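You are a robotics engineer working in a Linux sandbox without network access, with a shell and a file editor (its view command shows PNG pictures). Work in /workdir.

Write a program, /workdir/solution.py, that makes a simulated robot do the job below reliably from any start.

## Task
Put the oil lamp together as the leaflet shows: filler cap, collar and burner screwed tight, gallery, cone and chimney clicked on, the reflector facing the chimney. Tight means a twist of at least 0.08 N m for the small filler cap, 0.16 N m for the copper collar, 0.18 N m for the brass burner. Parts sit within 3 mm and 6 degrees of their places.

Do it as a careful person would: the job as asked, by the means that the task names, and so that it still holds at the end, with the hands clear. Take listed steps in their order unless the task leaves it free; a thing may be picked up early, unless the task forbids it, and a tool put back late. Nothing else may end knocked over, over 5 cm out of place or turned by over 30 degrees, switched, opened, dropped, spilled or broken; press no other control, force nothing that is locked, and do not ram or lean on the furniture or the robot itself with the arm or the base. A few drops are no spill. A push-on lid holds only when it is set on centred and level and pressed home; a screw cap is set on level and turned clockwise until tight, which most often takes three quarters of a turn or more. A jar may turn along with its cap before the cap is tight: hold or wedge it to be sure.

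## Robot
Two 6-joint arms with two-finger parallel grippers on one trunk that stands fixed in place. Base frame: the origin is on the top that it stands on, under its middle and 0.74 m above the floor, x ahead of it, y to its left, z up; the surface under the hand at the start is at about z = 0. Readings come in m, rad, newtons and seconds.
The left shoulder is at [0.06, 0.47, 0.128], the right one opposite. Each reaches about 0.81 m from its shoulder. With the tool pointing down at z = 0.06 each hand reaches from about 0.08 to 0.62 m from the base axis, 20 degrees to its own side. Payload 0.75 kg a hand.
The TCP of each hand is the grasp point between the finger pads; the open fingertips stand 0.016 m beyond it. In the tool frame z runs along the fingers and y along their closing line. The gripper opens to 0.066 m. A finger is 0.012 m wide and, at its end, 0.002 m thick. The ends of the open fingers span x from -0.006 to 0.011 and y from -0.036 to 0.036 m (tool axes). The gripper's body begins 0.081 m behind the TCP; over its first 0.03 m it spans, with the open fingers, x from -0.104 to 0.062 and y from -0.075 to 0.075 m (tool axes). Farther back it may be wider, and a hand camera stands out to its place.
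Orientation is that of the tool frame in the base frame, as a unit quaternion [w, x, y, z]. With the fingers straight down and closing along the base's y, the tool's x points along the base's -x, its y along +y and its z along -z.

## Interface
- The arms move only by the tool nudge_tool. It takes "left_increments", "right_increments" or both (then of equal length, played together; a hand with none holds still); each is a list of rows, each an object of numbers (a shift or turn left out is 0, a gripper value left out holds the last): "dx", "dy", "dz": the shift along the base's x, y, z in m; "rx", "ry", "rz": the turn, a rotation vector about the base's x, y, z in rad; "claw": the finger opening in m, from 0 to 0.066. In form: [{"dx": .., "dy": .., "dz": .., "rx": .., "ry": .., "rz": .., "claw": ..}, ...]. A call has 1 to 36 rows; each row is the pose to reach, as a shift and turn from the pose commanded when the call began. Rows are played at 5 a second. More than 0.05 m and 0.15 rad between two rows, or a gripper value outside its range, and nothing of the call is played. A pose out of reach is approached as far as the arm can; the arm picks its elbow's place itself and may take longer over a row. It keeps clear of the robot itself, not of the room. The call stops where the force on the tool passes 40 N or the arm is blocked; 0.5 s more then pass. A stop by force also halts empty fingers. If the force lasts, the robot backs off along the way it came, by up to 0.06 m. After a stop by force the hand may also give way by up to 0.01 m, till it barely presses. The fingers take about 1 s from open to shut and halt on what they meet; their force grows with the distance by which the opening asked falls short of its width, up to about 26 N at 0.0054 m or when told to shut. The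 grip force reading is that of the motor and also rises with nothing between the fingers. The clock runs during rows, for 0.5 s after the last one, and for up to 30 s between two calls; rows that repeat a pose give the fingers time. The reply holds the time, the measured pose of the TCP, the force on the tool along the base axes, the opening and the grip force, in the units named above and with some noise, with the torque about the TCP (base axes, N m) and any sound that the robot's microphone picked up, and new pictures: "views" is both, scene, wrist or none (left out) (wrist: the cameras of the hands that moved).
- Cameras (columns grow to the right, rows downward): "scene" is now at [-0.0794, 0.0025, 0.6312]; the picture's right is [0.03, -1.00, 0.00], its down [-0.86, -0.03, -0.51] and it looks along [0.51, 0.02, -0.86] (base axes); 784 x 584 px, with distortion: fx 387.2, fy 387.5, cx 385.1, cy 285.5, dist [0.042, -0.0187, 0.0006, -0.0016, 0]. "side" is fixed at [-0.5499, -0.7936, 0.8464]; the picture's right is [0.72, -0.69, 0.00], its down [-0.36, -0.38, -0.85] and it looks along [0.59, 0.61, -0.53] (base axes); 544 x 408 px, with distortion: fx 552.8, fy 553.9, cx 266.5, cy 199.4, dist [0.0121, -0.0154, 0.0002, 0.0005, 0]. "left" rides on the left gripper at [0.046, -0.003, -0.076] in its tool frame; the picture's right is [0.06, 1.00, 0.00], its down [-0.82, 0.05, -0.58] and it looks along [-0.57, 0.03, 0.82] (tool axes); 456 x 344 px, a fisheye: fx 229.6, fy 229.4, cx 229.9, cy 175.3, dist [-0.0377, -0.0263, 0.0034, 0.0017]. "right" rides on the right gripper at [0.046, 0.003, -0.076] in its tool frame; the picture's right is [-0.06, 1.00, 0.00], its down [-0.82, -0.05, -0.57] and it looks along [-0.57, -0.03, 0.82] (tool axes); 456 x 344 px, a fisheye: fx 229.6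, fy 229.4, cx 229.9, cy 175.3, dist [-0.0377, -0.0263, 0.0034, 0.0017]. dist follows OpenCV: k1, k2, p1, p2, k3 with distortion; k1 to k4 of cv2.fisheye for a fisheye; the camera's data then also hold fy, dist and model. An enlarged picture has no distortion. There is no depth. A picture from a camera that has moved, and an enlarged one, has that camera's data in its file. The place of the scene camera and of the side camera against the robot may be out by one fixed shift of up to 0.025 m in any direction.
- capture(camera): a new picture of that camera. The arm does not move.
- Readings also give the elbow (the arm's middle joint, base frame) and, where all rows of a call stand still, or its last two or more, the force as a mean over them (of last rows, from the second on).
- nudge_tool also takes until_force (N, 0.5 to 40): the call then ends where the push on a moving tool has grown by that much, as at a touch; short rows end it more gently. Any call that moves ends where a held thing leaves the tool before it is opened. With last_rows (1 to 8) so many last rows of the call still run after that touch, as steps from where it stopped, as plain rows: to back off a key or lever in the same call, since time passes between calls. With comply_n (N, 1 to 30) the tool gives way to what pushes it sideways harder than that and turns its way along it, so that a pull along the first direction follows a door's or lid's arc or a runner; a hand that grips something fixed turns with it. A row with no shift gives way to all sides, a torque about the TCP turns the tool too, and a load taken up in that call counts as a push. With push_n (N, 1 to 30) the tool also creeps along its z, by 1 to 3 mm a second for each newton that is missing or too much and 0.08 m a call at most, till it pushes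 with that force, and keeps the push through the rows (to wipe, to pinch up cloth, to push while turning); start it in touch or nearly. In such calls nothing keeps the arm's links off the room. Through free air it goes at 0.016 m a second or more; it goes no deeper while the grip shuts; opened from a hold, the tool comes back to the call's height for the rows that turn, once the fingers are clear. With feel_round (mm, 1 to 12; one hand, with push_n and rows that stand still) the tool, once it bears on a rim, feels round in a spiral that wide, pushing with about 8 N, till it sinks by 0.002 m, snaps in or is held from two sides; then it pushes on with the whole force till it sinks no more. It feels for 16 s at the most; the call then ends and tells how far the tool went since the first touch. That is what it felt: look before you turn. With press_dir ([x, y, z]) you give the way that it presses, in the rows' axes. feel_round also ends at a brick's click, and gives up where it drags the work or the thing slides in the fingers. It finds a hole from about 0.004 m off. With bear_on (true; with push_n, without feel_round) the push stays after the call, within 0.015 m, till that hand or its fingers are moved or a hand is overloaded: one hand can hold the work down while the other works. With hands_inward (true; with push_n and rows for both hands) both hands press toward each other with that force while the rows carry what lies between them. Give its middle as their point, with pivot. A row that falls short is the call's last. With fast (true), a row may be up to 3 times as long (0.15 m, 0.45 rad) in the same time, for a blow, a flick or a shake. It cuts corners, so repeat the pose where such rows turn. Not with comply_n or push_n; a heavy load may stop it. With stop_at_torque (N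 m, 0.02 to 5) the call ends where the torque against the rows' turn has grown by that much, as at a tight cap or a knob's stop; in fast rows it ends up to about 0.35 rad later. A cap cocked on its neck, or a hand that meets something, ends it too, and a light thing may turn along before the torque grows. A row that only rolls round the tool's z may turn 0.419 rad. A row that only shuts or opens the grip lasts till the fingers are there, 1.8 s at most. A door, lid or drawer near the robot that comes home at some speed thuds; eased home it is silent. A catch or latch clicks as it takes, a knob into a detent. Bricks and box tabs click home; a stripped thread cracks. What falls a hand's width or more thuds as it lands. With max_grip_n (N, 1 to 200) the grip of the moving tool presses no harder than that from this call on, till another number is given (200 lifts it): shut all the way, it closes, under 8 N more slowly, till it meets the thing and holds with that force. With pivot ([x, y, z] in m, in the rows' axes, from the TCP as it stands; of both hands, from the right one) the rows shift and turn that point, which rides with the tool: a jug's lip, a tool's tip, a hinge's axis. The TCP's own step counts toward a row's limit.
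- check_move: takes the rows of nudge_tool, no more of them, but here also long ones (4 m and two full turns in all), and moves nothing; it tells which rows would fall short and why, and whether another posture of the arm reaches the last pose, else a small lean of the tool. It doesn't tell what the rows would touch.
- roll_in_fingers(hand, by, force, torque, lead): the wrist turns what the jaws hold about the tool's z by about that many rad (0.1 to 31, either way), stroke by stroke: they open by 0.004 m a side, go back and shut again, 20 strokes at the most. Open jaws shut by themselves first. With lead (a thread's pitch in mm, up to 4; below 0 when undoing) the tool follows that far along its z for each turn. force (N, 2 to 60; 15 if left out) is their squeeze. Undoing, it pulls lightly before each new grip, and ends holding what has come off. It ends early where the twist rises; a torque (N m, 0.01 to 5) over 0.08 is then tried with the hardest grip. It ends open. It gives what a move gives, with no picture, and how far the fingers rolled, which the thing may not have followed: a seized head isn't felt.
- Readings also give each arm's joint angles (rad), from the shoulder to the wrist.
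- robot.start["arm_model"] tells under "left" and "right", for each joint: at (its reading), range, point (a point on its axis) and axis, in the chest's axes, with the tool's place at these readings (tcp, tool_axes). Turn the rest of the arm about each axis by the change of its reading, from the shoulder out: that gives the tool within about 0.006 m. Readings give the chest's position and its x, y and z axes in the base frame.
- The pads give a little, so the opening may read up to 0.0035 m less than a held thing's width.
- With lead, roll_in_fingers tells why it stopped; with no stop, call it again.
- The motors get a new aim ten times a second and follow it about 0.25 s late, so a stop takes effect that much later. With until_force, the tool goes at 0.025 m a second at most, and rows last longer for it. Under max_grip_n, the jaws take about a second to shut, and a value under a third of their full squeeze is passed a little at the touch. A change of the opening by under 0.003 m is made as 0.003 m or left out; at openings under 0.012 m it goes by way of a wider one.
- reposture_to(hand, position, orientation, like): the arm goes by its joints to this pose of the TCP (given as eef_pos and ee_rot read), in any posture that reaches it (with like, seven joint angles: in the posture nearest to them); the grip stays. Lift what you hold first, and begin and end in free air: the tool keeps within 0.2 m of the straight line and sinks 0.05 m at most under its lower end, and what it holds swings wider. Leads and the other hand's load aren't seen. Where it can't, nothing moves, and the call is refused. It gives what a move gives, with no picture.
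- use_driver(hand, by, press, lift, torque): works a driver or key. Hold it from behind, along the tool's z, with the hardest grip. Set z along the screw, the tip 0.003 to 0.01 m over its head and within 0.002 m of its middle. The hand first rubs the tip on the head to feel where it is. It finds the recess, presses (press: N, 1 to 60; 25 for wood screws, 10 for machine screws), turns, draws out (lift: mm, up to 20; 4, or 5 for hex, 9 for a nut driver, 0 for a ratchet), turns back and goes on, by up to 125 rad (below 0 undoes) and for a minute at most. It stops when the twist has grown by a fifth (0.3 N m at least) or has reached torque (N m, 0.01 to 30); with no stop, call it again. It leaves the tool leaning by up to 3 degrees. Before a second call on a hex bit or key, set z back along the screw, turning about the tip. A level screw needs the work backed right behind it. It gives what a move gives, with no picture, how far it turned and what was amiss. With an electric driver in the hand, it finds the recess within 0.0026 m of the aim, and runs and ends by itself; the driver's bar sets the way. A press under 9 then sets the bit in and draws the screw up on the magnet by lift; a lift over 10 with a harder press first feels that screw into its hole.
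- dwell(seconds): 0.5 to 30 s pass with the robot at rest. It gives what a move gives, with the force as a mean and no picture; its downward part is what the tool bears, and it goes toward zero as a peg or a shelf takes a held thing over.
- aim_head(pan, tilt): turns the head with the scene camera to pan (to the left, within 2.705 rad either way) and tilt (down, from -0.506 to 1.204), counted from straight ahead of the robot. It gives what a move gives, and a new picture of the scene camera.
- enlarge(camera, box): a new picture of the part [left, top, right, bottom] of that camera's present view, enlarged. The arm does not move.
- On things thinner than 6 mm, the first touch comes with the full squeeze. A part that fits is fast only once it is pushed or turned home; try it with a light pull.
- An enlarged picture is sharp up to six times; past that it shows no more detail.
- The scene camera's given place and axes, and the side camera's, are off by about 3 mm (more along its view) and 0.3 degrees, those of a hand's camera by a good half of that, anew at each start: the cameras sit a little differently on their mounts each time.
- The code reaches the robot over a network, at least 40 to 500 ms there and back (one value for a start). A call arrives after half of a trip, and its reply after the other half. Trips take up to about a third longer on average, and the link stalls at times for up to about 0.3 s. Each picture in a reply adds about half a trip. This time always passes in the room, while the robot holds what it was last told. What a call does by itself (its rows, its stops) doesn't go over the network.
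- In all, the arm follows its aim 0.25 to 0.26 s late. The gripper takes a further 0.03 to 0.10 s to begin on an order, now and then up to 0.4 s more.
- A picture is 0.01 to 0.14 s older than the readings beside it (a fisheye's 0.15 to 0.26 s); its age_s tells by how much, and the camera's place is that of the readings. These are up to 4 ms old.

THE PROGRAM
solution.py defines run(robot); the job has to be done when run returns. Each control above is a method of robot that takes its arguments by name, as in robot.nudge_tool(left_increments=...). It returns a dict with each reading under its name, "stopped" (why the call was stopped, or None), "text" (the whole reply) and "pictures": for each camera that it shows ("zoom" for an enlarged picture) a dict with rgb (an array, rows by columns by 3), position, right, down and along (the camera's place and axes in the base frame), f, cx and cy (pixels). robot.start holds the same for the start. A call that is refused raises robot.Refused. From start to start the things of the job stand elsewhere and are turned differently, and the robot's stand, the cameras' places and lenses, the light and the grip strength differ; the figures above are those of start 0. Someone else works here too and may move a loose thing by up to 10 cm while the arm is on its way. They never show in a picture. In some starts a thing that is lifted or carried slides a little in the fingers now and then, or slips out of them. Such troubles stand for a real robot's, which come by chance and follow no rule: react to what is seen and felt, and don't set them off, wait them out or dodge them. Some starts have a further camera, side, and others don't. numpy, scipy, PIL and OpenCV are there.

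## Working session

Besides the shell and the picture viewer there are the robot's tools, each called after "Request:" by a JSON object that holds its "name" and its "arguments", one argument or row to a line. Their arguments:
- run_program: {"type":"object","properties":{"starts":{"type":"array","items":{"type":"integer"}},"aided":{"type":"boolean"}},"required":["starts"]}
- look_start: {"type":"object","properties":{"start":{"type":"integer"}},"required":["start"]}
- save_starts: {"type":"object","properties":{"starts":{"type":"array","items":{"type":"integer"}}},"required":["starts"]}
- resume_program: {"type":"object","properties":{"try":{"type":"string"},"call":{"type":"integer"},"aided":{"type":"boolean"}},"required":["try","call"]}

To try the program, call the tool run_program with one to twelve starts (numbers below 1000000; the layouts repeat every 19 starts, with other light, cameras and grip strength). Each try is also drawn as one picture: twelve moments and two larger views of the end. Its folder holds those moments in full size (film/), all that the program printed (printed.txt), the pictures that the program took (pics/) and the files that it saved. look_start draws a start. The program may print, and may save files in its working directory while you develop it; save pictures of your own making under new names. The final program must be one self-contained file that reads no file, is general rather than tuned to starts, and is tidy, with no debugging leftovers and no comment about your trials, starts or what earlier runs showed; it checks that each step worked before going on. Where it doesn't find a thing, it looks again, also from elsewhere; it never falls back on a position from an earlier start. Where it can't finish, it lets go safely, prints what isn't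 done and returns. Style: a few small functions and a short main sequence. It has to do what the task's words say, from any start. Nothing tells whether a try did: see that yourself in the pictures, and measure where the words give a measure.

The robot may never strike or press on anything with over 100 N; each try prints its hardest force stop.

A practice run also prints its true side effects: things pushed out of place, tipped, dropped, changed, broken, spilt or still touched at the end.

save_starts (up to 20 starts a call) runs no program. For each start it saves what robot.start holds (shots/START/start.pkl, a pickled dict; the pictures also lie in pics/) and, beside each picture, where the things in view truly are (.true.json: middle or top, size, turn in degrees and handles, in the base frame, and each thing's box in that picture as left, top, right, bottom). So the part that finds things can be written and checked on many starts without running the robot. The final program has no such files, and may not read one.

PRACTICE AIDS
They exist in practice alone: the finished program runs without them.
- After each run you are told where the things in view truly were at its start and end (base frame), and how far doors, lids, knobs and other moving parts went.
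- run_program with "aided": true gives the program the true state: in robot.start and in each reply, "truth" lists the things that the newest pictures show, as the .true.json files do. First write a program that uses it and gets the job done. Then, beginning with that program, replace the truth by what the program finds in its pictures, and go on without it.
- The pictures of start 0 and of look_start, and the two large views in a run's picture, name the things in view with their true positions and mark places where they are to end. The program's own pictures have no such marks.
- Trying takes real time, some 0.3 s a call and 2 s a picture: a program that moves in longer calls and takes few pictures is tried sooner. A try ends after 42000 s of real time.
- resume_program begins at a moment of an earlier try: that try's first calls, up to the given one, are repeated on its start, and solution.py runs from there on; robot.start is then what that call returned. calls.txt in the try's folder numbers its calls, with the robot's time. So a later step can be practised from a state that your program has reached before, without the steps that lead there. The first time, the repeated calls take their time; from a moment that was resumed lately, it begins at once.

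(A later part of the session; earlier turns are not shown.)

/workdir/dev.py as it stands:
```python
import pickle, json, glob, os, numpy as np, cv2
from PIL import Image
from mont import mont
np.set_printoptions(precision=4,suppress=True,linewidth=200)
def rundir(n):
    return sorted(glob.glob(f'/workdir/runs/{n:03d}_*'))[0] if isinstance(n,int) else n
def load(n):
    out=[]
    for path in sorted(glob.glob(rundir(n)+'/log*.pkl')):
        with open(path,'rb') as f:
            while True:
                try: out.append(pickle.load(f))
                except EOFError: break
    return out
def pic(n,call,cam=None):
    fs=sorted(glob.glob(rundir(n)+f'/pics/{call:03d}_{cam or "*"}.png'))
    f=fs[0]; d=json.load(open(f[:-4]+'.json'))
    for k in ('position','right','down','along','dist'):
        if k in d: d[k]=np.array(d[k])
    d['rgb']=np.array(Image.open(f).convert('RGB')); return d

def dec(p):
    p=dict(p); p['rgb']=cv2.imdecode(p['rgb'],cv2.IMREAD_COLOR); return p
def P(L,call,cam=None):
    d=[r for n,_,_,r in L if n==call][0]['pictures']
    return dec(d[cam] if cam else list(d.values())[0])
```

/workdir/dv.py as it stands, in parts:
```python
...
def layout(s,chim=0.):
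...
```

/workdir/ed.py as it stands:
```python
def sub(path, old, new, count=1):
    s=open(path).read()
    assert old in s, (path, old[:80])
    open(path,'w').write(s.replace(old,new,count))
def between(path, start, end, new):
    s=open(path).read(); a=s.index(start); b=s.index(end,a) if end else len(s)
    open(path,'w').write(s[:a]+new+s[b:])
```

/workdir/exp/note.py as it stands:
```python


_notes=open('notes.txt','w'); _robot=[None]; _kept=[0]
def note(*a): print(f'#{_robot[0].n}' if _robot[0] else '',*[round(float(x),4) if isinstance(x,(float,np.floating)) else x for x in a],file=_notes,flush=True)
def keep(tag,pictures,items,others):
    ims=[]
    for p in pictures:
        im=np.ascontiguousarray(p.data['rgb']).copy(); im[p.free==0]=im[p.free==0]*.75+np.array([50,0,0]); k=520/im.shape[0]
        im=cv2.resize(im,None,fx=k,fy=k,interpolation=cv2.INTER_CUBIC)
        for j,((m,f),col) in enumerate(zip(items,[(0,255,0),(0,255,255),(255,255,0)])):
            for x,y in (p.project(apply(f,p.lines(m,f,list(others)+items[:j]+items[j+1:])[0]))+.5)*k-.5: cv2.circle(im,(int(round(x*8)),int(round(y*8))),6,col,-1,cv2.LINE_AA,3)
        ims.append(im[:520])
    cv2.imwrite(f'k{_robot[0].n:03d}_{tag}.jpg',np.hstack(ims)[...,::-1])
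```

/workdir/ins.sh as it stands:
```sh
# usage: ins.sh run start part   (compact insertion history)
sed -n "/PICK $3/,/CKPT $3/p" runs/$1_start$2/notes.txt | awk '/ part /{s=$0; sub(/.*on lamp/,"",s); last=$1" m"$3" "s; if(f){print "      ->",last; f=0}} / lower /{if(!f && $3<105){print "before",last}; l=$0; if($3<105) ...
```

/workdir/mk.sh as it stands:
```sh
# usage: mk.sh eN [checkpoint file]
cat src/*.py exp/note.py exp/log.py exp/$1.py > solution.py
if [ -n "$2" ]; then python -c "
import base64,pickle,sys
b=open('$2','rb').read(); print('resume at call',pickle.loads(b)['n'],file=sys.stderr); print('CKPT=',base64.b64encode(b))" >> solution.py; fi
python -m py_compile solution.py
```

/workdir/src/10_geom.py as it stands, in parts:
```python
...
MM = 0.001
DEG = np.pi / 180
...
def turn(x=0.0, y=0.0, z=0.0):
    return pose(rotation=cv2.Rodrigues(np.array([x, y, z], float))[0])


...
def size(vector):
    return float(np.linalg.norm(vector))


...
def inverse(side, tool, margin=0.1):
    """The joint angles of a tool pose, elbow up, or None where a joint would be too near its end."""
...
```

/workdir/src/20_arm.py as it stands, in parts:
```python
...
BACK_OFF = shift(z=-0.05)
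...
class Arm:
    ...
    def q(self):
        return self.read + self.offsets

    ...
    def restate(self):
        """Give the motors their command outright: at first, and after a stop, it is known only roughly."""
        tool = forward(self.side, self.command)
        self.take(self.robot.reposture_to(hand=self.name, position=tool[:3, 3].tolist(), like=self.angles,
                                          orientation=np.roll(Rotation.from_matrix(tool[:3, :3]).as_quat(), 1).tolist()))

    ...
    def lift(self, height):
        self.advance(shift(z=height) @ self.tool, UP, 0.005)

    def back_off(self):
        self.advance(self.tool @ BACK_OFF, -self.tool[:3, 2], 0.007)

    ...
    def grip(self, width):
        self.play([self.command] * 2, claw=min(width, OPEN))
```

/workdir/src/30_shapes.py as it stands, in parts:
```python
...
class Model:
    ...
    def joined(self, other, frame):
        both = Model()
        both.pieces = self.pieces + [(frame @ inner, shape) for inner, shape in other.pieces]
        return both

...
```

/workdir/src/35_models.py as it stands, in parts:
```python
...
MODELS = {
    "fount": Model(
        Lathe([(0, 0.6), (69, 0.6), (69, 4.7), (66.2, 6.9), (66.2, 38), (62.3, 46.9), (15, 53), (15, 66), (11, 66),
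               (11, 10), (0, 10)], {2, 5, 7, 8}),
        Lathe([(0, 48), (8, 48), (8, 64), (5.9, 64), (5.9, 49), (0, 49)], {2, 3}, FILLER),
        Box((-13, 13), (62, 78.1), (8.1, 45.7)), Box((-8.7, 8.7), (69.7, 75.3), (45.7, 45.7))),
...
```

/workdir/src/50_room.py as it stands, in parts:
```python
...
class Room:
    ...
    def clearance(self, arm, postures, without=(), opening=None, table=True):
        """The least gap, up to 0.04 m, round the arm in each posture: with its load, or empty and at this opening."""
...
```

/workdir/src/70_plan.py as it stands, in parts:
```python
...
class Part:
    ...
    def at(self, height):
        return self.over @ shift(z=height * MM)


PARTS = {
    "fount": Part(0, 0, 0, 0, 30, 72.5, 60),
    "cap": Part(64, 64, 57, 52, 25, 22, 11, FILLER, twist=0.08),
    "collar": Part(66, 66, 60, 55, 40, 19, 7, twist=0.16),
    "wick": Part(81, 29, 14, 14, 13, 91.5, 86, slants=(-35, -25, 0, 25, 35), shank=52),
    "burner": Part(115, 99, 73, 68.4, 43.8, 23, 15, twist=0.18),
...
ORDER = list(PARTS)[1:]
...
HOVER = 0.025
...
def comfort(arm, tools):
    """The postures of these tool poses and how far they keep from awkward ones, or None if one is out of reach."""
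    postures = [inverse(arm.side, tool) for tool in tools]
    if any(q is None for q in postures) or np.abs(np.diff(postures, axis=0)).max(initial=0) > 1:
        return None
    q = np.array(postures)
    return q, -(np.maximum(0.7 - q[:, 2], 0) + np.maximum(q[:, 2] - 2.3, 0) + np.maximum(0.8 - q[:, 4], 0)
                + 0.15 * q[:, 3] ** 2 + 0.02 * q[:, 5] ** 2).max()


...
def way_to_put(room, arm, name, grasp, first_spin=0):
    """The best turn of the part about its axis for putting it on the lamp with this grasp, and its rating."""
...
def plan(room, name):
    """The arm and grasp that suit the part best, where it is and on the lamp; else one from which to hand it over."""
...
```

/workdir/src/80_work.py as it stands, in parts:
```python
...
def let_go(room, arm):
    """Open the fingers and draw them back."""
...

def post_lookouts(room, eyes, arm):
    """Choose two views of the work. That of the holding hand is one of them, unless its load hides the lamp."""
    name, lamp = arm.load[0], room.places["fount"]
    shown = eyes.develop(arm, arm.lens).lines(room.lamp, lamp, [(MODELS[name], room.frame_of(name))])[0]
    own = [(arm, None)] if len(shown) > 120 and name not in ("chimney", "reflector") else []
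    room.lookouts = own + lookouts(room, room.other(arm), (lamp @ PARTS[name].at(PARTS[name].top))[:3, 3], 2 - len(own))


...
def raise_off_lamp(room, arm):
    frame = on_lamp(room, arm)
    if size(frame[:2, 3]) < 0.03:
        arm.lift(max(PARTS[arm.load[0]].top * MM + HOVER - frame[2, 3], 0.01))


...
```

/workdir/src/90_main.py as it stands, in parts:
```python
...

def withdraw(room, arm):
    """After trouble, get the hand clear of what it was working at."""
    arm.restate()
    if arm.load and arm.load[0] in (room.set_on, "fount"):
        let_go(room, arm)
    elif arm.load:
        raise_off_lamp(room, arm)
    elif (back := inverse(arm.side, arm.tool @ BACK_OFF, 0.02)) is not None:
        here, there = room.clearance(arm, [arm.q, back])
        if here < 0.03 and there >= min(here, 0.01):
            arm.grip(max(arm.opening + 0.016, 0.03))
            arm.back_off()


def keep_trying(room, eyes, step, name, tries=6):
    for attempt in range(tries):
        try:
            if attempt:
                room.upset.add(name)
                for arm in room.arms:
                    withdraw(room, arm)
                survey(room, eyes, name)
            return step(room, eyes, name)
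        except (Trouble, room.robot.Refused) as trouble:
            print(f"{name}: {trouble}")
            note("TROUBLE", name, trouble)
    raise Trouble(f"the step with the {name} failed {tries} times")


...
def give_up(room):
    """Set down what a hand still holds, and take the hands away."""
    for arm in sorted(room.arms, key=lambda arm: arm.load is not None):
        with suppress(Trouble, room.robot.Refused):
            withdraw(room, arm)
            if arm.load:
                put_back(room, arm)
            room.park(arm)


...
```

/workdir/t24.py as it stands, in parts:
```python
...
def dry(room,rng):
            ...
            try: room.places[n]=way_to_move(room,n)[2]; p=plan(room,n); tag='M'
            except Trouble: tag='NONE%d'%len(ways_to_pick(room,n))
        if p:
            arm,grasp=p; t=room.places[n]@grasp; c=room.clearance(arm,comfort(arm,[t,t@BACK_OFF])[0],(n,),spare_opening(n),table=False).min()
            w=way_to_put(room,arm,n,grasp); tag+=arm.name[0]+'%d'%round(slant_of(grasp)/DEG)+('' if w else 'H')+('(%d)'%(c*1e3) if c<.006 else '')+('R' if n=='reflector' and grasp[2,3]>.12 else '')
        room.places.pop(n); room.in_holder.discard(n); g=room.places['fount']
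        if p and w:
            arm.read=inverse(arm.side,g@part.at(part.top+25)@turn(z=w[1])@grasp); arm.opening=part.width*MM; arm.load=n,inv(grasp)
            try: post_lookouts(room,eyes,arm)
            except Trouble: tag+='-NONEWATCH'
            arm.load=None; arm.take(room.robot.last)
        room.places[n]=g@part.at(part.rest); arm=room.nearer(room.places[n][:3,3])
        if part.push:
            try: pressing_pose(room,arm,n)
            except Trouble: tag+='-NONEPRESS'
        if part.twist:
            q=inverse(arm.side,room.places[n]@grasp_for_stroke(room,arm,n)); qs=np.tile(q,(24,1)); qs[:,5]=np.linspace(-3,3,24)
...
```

View /workdir/v/a.jpg

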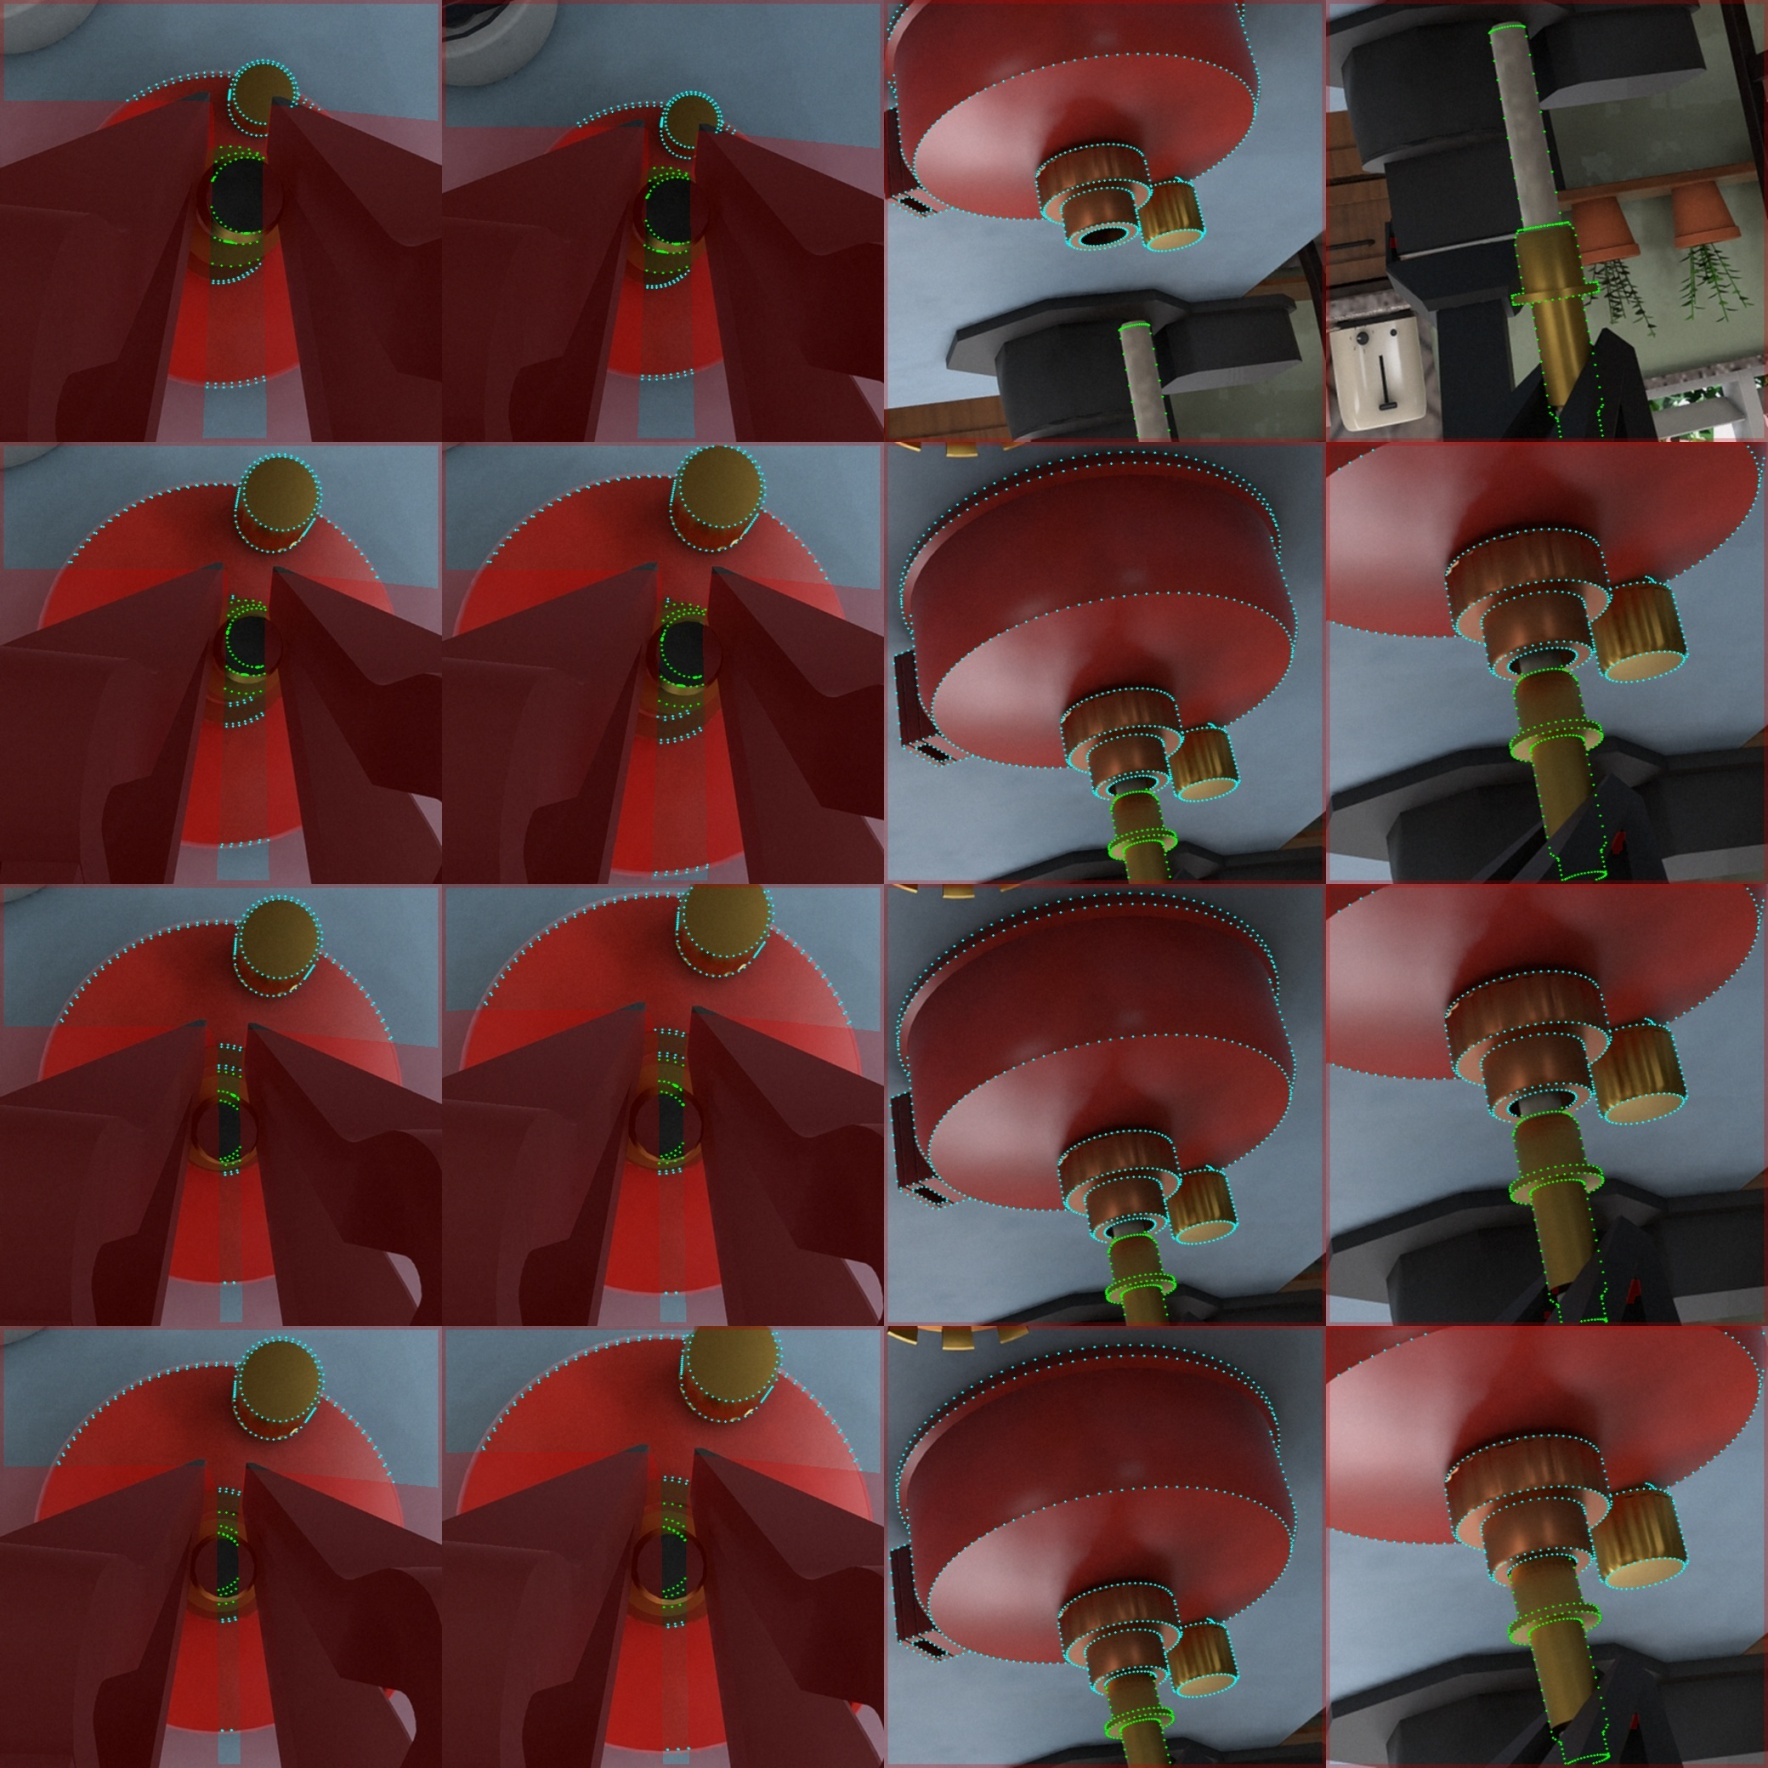

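```bash
cd /workdir && grep -v ' settle \|  seen \|   lamp [lr]' runs/057_start161/notes.txt | tail -16 | tr -s ' ' | cut -c1-130; python - <<'E'
from dv import *
L=load('runs/057_start161')
for n,name,kw,r in L[-16:]:
    if 'left_eef_pos' in r: print(n,name,r['left_eef_pos'],r['left_joint angles'],r['left_opening'])
E
for f in runs/0{50,51,56,57}_*/notes.txt; do sed -n '/PICK wick/,/CKPT wick/p' $f | awk -v f=$(echo $f | cut -d/ -f2) '/PICK/{s=$5} /LOOKOUTS/{k=gsub(/float64/,"")} / part /{n++} END{printf "%s:%s/%d/%d ", substr(f,10), s,k,n}'; done
```

```text
#669 part 0.7273 moved [ 0.3 -0.4 -0.36 2. 0.31 0.93] on lamp [-0.53 -0.74 89.57] 2.2404
#670 lower 76.6779 [-0.15 -0.34 82.03] [ 1.8 -4.6 13.8]
#676 part 0.7214 moved [ 0.94 -1.85 0.62 0.99 0.74 0.46] on lamp [-2.11 0.81 88.72] 1.4461
#677 lower 76.038 [ 0.08 0.88 82.53] [ 1.9 -5.7 15.4]
#680 TROUBLE wick the wick does not go in
#692 missing []
#693 HOLD 0.45 [ 2.29 1.49 0.5 -0.5 0.26 -0.22]
#695 LOOKOUTS 136 [(np.float64(-0.36), -50)]
#700 part 0.6085 moved [-1.53 -3. -0.66 0.35 0.11 0.02] on lamp [ -4.84 -4.99 111.38] 1.1778
#706 part 0.6793 moved [-4.73 2.93 -2.5 -2.02 -3.49 -1.14] on lamp [ 6.43 0.41 92.54] 4.8176
#713 part 0.6966 moved [ 1.43 -1.57 1.01 -1.14 -1.11 -0.57] on lamp [-1.84 -0.36 91.17] 1.6144
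#713 TROUBLE wick the left arm does not reach a pose
#714 TROUBLE wick the left arm does not reach a pose
#715 TROUBLE wick the left arm does not reach a pose
#716 TROUBLE wick the left arm does not reach a pose
#717 TROUBLE wick the left arm does not reach a pose
707 nudge_tool [0.1623, 0.059, 0.1812] [1.367, 0.632, 0.0, 0.881, -0.103, 2.162, -0.19] 0.008
708 nudge_tool [0.1628, 0.0589, 0.1754] [1.368, 0.634, 0.0, 0.899, -0.11, 2.147, -0.188] 0.008
709 nudge_tool [0.1637, 0.059, 0.18] [1.365, 0.634, 0.0, 0.881, -0.105, 2.159, -0.194] 0.008
714 reposture_to [0.1636, 0.059, 0.18] [1.365, 0.634, 0.0, 0.881, -0.105, 2.159, -0.194] 0.008
715 reposture_to [0.1636, 0.059, 0.18] [1.365, 0.634, 0.0, 0.881, -0.105, 2.159, -0.194] 0.008
716 reposture_to [0.1636, 0.059, 0.18] [1.365, 0.634, 0.0, 0.883, -0.105, 2.159, -0.194] 0.008
717 reposture_to [0.1636, 0.059, 0.18] [1.365, 0.634, 0.0, 0.883, -0.105, 2.159, -0.194] 0.008
718 reposture_to [0.1636, 0.059, 0.18] [1.365, 0.634, 0.0, 0.883, -0.105, 2.159, -0.194] 0.008
719 nudge_tool [0.1636, 0.059, 0.18] [1.365, 0.634, 0.0, 0.883, -0.105, 2.159, -0.194] 0.008
720 reposture_to [0.1636, 0.059, 0.18] [1.365, 0.634, 0.0, 0.883, -0.105, 2.159, -0.194] 0.008
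721 reposture_to [0.1636, 0.059, 0.18] [1.365, 0.634, 0.0, 0.883, -0.105, 2.159, -0.194] 0.008
29:25.0/1/6 30:25.0/1/5 32:25.0/1/5 34:35.0/1/20 35:25.0/1/5 36:25.0/1/6 52:25.0/1/5 56:35.0/1/6 114:25.0/1/5 115:35.0/2/4 116:35.0/2/10 118:25.0/1/4 119:35.0/2/6 120:35.0/1/4 122:25.0/1/5 123:35.0/1/6 127:35.0/1/13 129:35.0/1/4 117:25.0/1/6 121:25.0/1/4 124:25.0/1/5 125:25.0/1/4 131:25.0/1/6 132:35.0/1/5 136:25.0/1/5 140:25.0/1/6 143:25.0/1/4 144:25.0/1/4 145:25.0/1/6 147:25.0/1/5 149:25.0/1/5 150:25.0/1/5 151:35.0/2/6 152:25.0/1/4 158:35.0/1/8 161:35.0/1/58 
```

```bash
cd /workdir && cat > t29.py <<'E'
from dv import *
import dv,os,sys
dv.note=lambda *a:None
n=sys.argv[1]; prev=ORDER[ORDER.index(n)-1]
for run in sys.argv[2:]:
    st=pickle.load(open(f'runs/{run}/ck_{prev}.pkl','rb')); room=layout(0); vars(room).update(st['room'])
    for m,f in room.mounted.items(): room.lamp=room.lamp.joined(MODELS[m],f)
    a,g=plan(room,n); w=way_to_put(room,a,n,g); p=PARTS[n]
    print(run,a.name,round(np.arctan2(g[2,0],-g[2,2])/DEG),'pick',inverse(a.side,room.places[n]@g),'put',inverse(a.side,room.places['fount']@p.at(p.top+25)@turn(z=w[1])@g),round(w[0],2))
E
R="057_start136 057_start140 057_start149 057_start151 057_start158 057_start161 051_start127 050_start34"; python t29.py wick $R; sh ins.sh 057 145 burner | head -12
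```

```text
057_start136 left -25 pick [ 0.58  0.05  2.03  0.5   1.09 -1.76] put [ 1.25  0.28  1.36  0.18  1.1  -0.43] 0.46
057_start140 left -25 pick [ 0.41 -0.02  2.12  0.47  1.18 -1.97] put [ 1.1   0.31  1.32 -0.03  1.08  0.06] 0.47
057_start149 left -25 pick [ 0.12 -0.02  2.12  0.24  1.41 -2.63] put [ 1.23  0.28  1.36  0.27  1.15 -0.68] 0.45
057_start151 left 35 pick [0.53 0.33 1.7  0.64 1.27 1.21] put [1.09 0.69 0.75 0.5  2.09 0.98] 0.46
057_start158 left 35 pick [0.05 0.1  2.03 0.52 1.39 0.83] put [1.   0.57 0.96 0.57 1.84 1.24] 0.44
057_start161 left 35 pick [-0.01  0.16  1.96  0.62  1.27  1.05] put [ 1.5   0.61  0.88 -0.43  2.1  -0.81] 0.48
051_start127 left 35 pick [ 0.26 -0.23  2.42  0.63  1.22  0.98] put [ 1.47  0.66  0.8  -0.48  2.09 -0.94] 0.47
050_start34 left 35 pick [-0.05 -0.21  2.4   0.68  1.15  1.09] put [1.14 0.58 0.94 0.49 2.01 0.97] 0.46
#388 TROUBLE burner the burner is not where it was
before #420 m0.604 [ 0.58 -0.32 103.13] 0.2352
 -> #425 m0.8269 [-0.03 0.17 72.87] 0.793
```

```bash
cd /workdir && cat > e1.py <<'E'
from ed import *
sub('src/70_plan.py','slants=(-35, -25, 0, 25, 35)','slants=(-35, -25, -12, 0)')
sub('src/70_plan.py','''np.maximum(0.8 - q[:, 4], 0)
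                + 0.15''','''np.maximum(0.8 - q[:, 4], 0)
                + 2 * np.maximum(q[:, 4] - 1.95, 0) + 0.15''')
sub('src/80_work.py','''def post_lookouts(room, eyes, arm):
    """Choose two views of the work. That of the holding hand is one of them, unless its load hides the lamp."""''','''def post_lookouts(room, eyes, arm, own_view):
    """Choose two views of the work. That of the holding hand may be one of them, unless its load hides the lamp."""''')
sub('src/80_work.py','''if len(shown) > 120 and name not in ("chimney", "reflector") else []''','''if own_view and len(shown) > 120 else []''')
sub('src/90_main.py','''post_lookouts(room, eyes, arm)''','''post_lookouts(room, eyes, arm, own_view=first_spin in (0, 15) and name not in ("chimney", "reflector"))''')
sub('src/80_work.py','''    if size(frame[:2, 3]) < 0.03:
        arm.lift(max(PARTS[arm.load[0]].top * MM + HOVER - frame[2, 3], 0.01))
''','''    rise = PARTS[arm.load[0]].top * MM + HOVER - frame[2, 3]
    if size(frame[:2, 3]) < 0.03 and rise > 0.005:
        arm.lift(rise)
''')
sub('src/90_main.py','''                for arm in room.arms:
                    withdraw(room, arm)
''','''                withdraw(room)
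''')
between('src/90_main.py','def withdraw(room, arm):','def keep_trying','''def get_clear(room, arm):
    arm.restate()
    if arm.load and arm.load[0] in (room.set_on, "fount"):
        let_go(room, arm)
    elif arm.load:
        raise_off_lamp(room, arm)
    elif (back := inverse(arm.side, arm.tool @ BACK_OFF, 0.02)) is not None:
        here, there = room.clearance(arm, [arm.q, back])
        if here < 0.03 and there >= min(here, 0.01):
            arm.grip(max(arm.opening + 0.016, 0.03))
            arm.back_off()


def withdraw(room):
    """After trouble, take the hands off what they were working at."""
    for arm in room.arms:
        with suppress(Trouble, room.robot.Refused):
            get_clear(room, arm)


''')
sub('src/90_main.py','''    for arm in sorted(room.arms, key=lambda arm: arm.load is not None):
        with suppress(Trouble, room.robot.Refused):
            withdraw(room, arm)
''','''    withdraw(room)
    for arm in sorted(room.arms, key=lambda arm: arm.load is not None):
        with suppress(Trouble, room.robot.Refused):
''')
sub('t24.py','post_lookouts(room,eyes,arm)','post_lookouts(room,eyes,arm,False)')
E
python e1.py; R="057_start136 057_start140 057_start149 057_start151 057_start158 057_start161 051_start127 050_start34"; python t29.py wick $R;  (python t24.py 0 22 > /tmp/a.txt &  python t24.py 22 44 > /tmp/b.txt; wait); cat /tmp/a.txt /tmp/b.txt | sed 's/\[.*gap//' | awk '{printf "%s %s %s %s%s | ",$1,$5,$9,$10,(/NONE/?$0:"")}'
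```

```text
057_start136 left -12 pick [ 0.71  0.01  2.03  0.23  1.02 -1.23] put [ 1.3   0.42  1.1   0.01  1.41 -0.07] 0.49
057_start140 left -12 pick [ 0.55 -0.1   2.15  0.24  1.06 -1.47] put [ 1.09  0.48  1.01  0.01  1.45 -0.05] 0.49
057_start149 left -12 pick [ 0.18 -0.18  2.24  0.18  1.21 -2.3 ] put [ 1.33  0.39  1.15 -0.02  1.4   0.11] 0.49
057_start151 left -12 pick [ 0.71  0.25  1.7   0.22  1.13 -1.34] put [ 1.25  0.21  1.41  0.03  1.31 -0.16] 0.49
057_start158 left -12 pick [ 0.25 -0.08  2.13  0.23  1.12 -1.77] put [ 1.21  0.26  1.34  0.03  1.33 -0.12] 0.49
057_start161 left -12 pick [ 0.2   0.04  1.99  0.24  1.08 -1.47] put [ 1.35  0.13  1.53 -0.03  1.28  0.13] 0.49
051_start127 left -12 pick [ 0.58 -0.33  2.38  0.24  1.09 -1.65] put [ 1.31  0.19  1.45 -0.02  1.3   0.1 ] 0.49
050_start34 left -12 pick [ 0.26 -0.28  2.34  0.24  1.06 -1.51] put [ 1.33  0.16  1.49  0.    1.29 -0.01] 0.49
0 wic:l25 chi:r65 ref:l42 | 1 wic:l12 chi:r80 ref:l42 | 2 wic:l12 chi:r65 ref:l42 | 3 wic:l12 chi:r110(4) ref:l42 | 4 wic:l12 chi:r65 ref:l42 | 5 wic:l12 chi:r65 ref:l42 | 6 wic:l12 chi:r65 ref:l42 | 7 wic:l12 chi:r65 ref:l42 | 8 wic:l12 chi:r95 ref:l42 | 9 wic:l12 chi:r80 ref:l42 | 10 wic:l12 chi:r65 ref:l42 | 11 wic:l12 chi:r65 ref:l42 | 12 wic:l12 chi:r95 ref:l42 | 13 wic:l12 chi:r65 ref:l42 | 14 wic:l12 chi:r65 ref:l47R | 15 wic:l12 chi:r95(5) ref:l42 | 16 wic:l12 chi:r65 ref:l42 | 17 wic:l12 chi:r80 ref:l42 | 18 wic:l12 chi:r65 ref:l61R | 19 wic:l12 chi:r80 ref:l42 | 20 wic:l25 chi:r95 ref:l42 | 21 wic:l12 chi:r65 ref:l42 | 22 wic:l12 chi:r65 ref:l42 | 23 wic:l12 chi:r65 ref:l42 | 24 wic:l12 chi:r80 ref:l42 | 25 wic:l12 chi:r65 ref:l42 | 26 wic:l12 chi:r65 ref:l42 | 27 wic:l12 chi:r65 ref:l42 | 28 wic:l12 chi:r95 ref:l42 | 29 wic:l12 chi:r65 ref:l42 | 30 wic:l12 chi:r65 ref:l42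 | 31 wic:l12 chi:r95 ref:l42 | 32 wic:l12 chi:r65 ref:l61R | 33 wic:l12 chi:r65 ref:l42 | 34 wic:l25 chi:r80 ref:l42 | 35 wic:l12 chi:r65 ref:l42 | 36 wic:l12 chi:r125 ref:l42 | 37 wic:l25 chi:r95 ref:l42 | 38 wic:l12 chi:r65 ref:l4238  9 cap:l0 col:l0 wic:l12 bur:NONE0 gal:l0 con:r0 chi:r65 ref:l42 | 39 wic:l12 chi:r65 ref:l47R | 40 wic:l12 chi:r80 ref:l42 | 41 wic:l25 chi:r65 ref:l42 | 42 wic:l12 chi:r65 ref:l42 | 43 wic:l12 chi:r95 ref:l42 | 
```

```bash
cd /workdir && sed -i 's/slants=(-35, -25, -12, 0)/slants=(-35, -25)/' src/70_plan.py; R="057_start151 057_start158 057_start161 051_start127 050_start34 051_start116"; python t29.py wick $R; python t29.py chimney 057_start136 057_start140 057_start143 057_start151 057_start152 051_start114 051_start127;  (python t24.py 0 30 > /tmp/a.txt &  python t24.py 30 60 > /tmp/b.txt; wait); cat /tmp/a.txt /tmp/b.txt | sed 's/\[.*gap//' | awk '{printf "%s%s ",$5,(/NONE/?$0:"")}'
```

```text
057_start151 left -25 pick [ 0.6   0.3   1.68  0.47  1.22 -1.79] put [ 1.39  0.14  1.56 -0.33  1.14  0.86] 0.43
057_start158 left -25 pick [ 0.13  0.03  2.06  0.4   1.29 -2.2 ] put [ 1.35  0.19  1.49 -0.34  1.17  0.89] 0.43
057_start161 left -25 pick [ 0.07  0.11  1.95  0.47  1.2  -1.94] put [ 1.46  0.04  1.69 -0.3   1.08  0.77] 0.44
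051_start127 left -25 pick [ 0.39 -0.29  2.41  0.48  1.15 -1.95] put [ 1.17  0.11  1.6   0.32  1.12 -0.83] 0.44
050_start34 left -25 pick [ 0.08 -0.26  2.38  0.5   1.09 -1.83] put [ 1.47  0.09  1.62 -0.35  1.15  0.92] 0.43
051_start116 left -25 pick [ 0.1  -0.12  2.23  0.45  1.2  -2.06] put [ 1.18  0.1   1.61  0.28  1.08 -0.7 ] 0.45
057_start136 right 80 pick [ 0.32  0.1   2.24  0.48  0.68 -1.39] put [0.84 0.4  1.37 1.35 1.77 1.32] 1.19
057_start140 right 95 pick [ 0.98 -0.21  2.56 -0.08  0.72  0.73] put [0.71 0.71 1.03 1.62 1.81 1.42] 1.07
057_start143 right 80 pick [ 0.94  0.09  2.26 -0.47  0.62  1.23] put [0.8  0.41 1.36 1.4  1.53 1.38] 1.17
057_start151 right -65 pick [ 2.4  -0.01  2.51 -0.63  1.04 -0.66] put [ 0.96  0.47  1.09  1.13  1.61 -1.58] 1.25
057_start152 right 65 pick [ 0.9   0.56  1.58 -0.27  1.55  2.73] put [0.8  0.45 1.13 1.13 1.68 1.51] 1.26
051_start114 right 65 pick [ 0.9   0.57  1.57 -0.27  1.56  2.74] put [0.81 0.55 0.96 1.14 1.8  1.53] 1.26
051_start127 right -80 pick [ 1.66 -0.2   2.6  -0.48  0.83 -1.12] put [ 0.95  0.64  0.97  1.38  1.8  -1.65] 1.16
wic:l25 wic:l25 wic:l25 wic:l25 wic:l25 wic:l25 wic:l25 wic:l25 wic:l25 wic:l25 wic:l25 wic:l25 wic:l25 wic:l25 wic:l25 wic:l25 wic:l25 wic:l25 wic:l25 wic:l25 wic:l25 wic:l25 wic:l25 wic:l25 wic:l25 wic:l25 wic:l25 wic:l25 wic:l25 wic:l25 wic:l25 wic:l25 wic:l25 wic:l25 wic:l25 wic:l25 wic:l25 wic:l25 wic:l2538  9 cap:l0 col:l0 wic:l25 bur:NONE0 gal:l0 con:r0 chi:r65 ref:l42 wic:l25 wic:l25 wic:l25 wic:l25 wic:l25 wic:l25 wic:l25 wic:l25 wic:l25 wic:l25 wic:l25 wic:l25 wic:l25 wic:l25 wic:l25 wic:l25 wic:l25 wic:l25 wic:l25 wic:l25 wic:l25 
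```

```bash
cd /workdir && for s in 151 136; do echo == $s; sed -n '/PICK chimney/,/press slant/p' runs/057_start$s/notes.txt | grep -E ' part |LOOKOUTS| lower (9|10)' | sed 's/np.float64//g; s/moved.*on lamp//' | tr -s ' ' | awk '/LOOK/{print} / lower /{if(!f)printf "%s | ",last; printf "%s | ",substr($0,index($0,"[")); f=1} / part /{last=$0; if(f)print $0; f=0}' | cut -c1-220; done
```

```text
== 151
#673 LOOKOUTS 322 [((-0.95), 66), ((-1.0), 150)]
#696 part 0.6896 [ 0.54 0.03 108.27] 1.4802 | [ -5.28 -1.25 105.15] [ 2.3 -0.4 11.4] | #702 part 0.6765 [ -2.54 -0.28 106.2 ] 1.3464
#719 part 0.7017 [ -0.51 0.01 110.65] 0.8346 | [ -1.39 -0.14 103.72] [1.6 0.2 2.5] | [ -3.17 0.25 103.75] [ 0.7 -3.2 7.5] | #726 part 0.6355 [ -1.44 0.13 103.79] 1.2102
#735 part 0.7239 [ 0.15 0.43 109.79] 0.5251 | [ -1.67 -0.04 103.95] [1.8 0.2 3. ] | [ -3.85 -0.6 103.92] [ 3.1 -1.1 9. ] | #742 part 0.6229 [ -1.28 0.21 104.53] 0.3688
#746 LOOKOUTS 287 [((-0.97), 63), ((-0.94), 143)]
#776 part 0.702 [ -0.42 0.01 108.14] 0.1272 | [ 0.23 1.51 102.82] [ 4.8 1.9 13.9] | #782 part 0.6198 [ -0.79 -0.07 104.36] 2.3204
#797 part 0.6807 [ -0.47 0.64 109.4 ] 0.4426 | [ -0.7 -0.65 104.23] [3.8 2.9 6.6] | [ -0.54 0.12 103.79] [ 4.1 0.2 11.5] | #804 part 0.5704 [ -0.89 -0.34 104.74] 1.6016
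#831 part 0.709 [ -1.46 0.38 110.64] 0.6885 | [ -1.46 -0.5 104.95] [1.2 0.1 0.6] | [ -3.19 -0.12 104.71] [ 3.8 0.3 12.5] | #838 part 0.6062 [ -2.91 0.14 105.49] 0.3515
#842 LOOKOUTS 299 [((-1.02), 62), ((-1.07), 146)]
#863 part 0.7115 [ -0.03 -0.02 108.74] 0.2041 | [ -0.47 0.99 104.3 ] [-0.4 -0.1 1.4] | [ -5.5 0.13 104.36] [ 3.6 0.6 11.6] | #870 part 0.6028 [ -1.48 1.13 105.27] 0.1477
#877 part 0.689 [ -0.5 0.48 108.97] 0.1705 | [ -2.05 -1.4 104.31] [2.6 0.7 5.6] | [ -3.4 -1.23 104.41] [ 1.7 -0.6 9. ] | #884 part 0.6561 [ -2.57 -0.23 105.49] 0.9414
#900 part 0.7391 [ -0.79 -0.13 109.79] 0.6074 | [ -1.02 -0.49 104.03] [ 1.7 -0.3 3.7] | [ -2.41 0.1 103.27] [ 3.7 0.9 11.1] | #907 part 0.6448 [ -0.72 -0.07 104.72] 1.6978
#911 LOOKOUTS 291 [((-1.03), 46), ((-0.97), 134)]
#961 part 0.6777 [ 0.39 0.27 109.76] 0.2758 | [ 0.08 -0.4 102.82] [0.9 0.1 1.3] | [-0.44 -0.25 95.94] [-1.1 -1.8 1.4] | #968 part 0.6765 [ 0.1 0.6 97.11] 0.4665
== 136
#639 LOOKOUTS 253 [((-0.94), 28), ((-0.94), 110)]
#679 part 0.6474 [ -0.45 0.17 109.7 ] 0.3616 | [ -0.16 -0.75 104.36] [1.8 0. 4.7] | [ -0.36 -0.86 103.93] [ 2. -1.9 11.1] | #686 part 0.6524 [ 0.52 -0.13 105.79] 0.2106
#711 part 0.7065 [ -0.77 0.12 109.48] 0.1186 | [ -1.18 0.27 104.46] [ 1.4 -0.8 4.3] | [ -1.37 0.21 103.88] [ 2.6 -1.1 12.2] | #718 part 0.6667 [ -0.41 0.74 105.94] 0.8458
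#735 part 0.7036 [ 0.3 -0.54 109.12] 0.1884 | [ -0.39 -0.24 104.66] [ 0.2 -0.9 2.6] | [ -0.74 -0.54 104.16] [ 2.4 -1.3 9.9] | #742 part 0.6414 [ 0.08 -0.38 105.67] 0.8568
#746 LOOKOUTS 238 [((-1.08), 31), ((-0.95), 119)]
#768 part 0.6691 [ 0.65 -0.2 109.08] 0.8061 | [ 0.24 0.18 101.28] [0.1 0. 0.5] | [-0.2 0.02 95.47] [1.5 0.5 5.3] | #775 part 0.5839 [-0.15 -0.39 97.22] 0.7069
```

```bash
cd /workdir && sh mk.sh e20; cp solution.py hist/058.py
```

```text
(no output)
```

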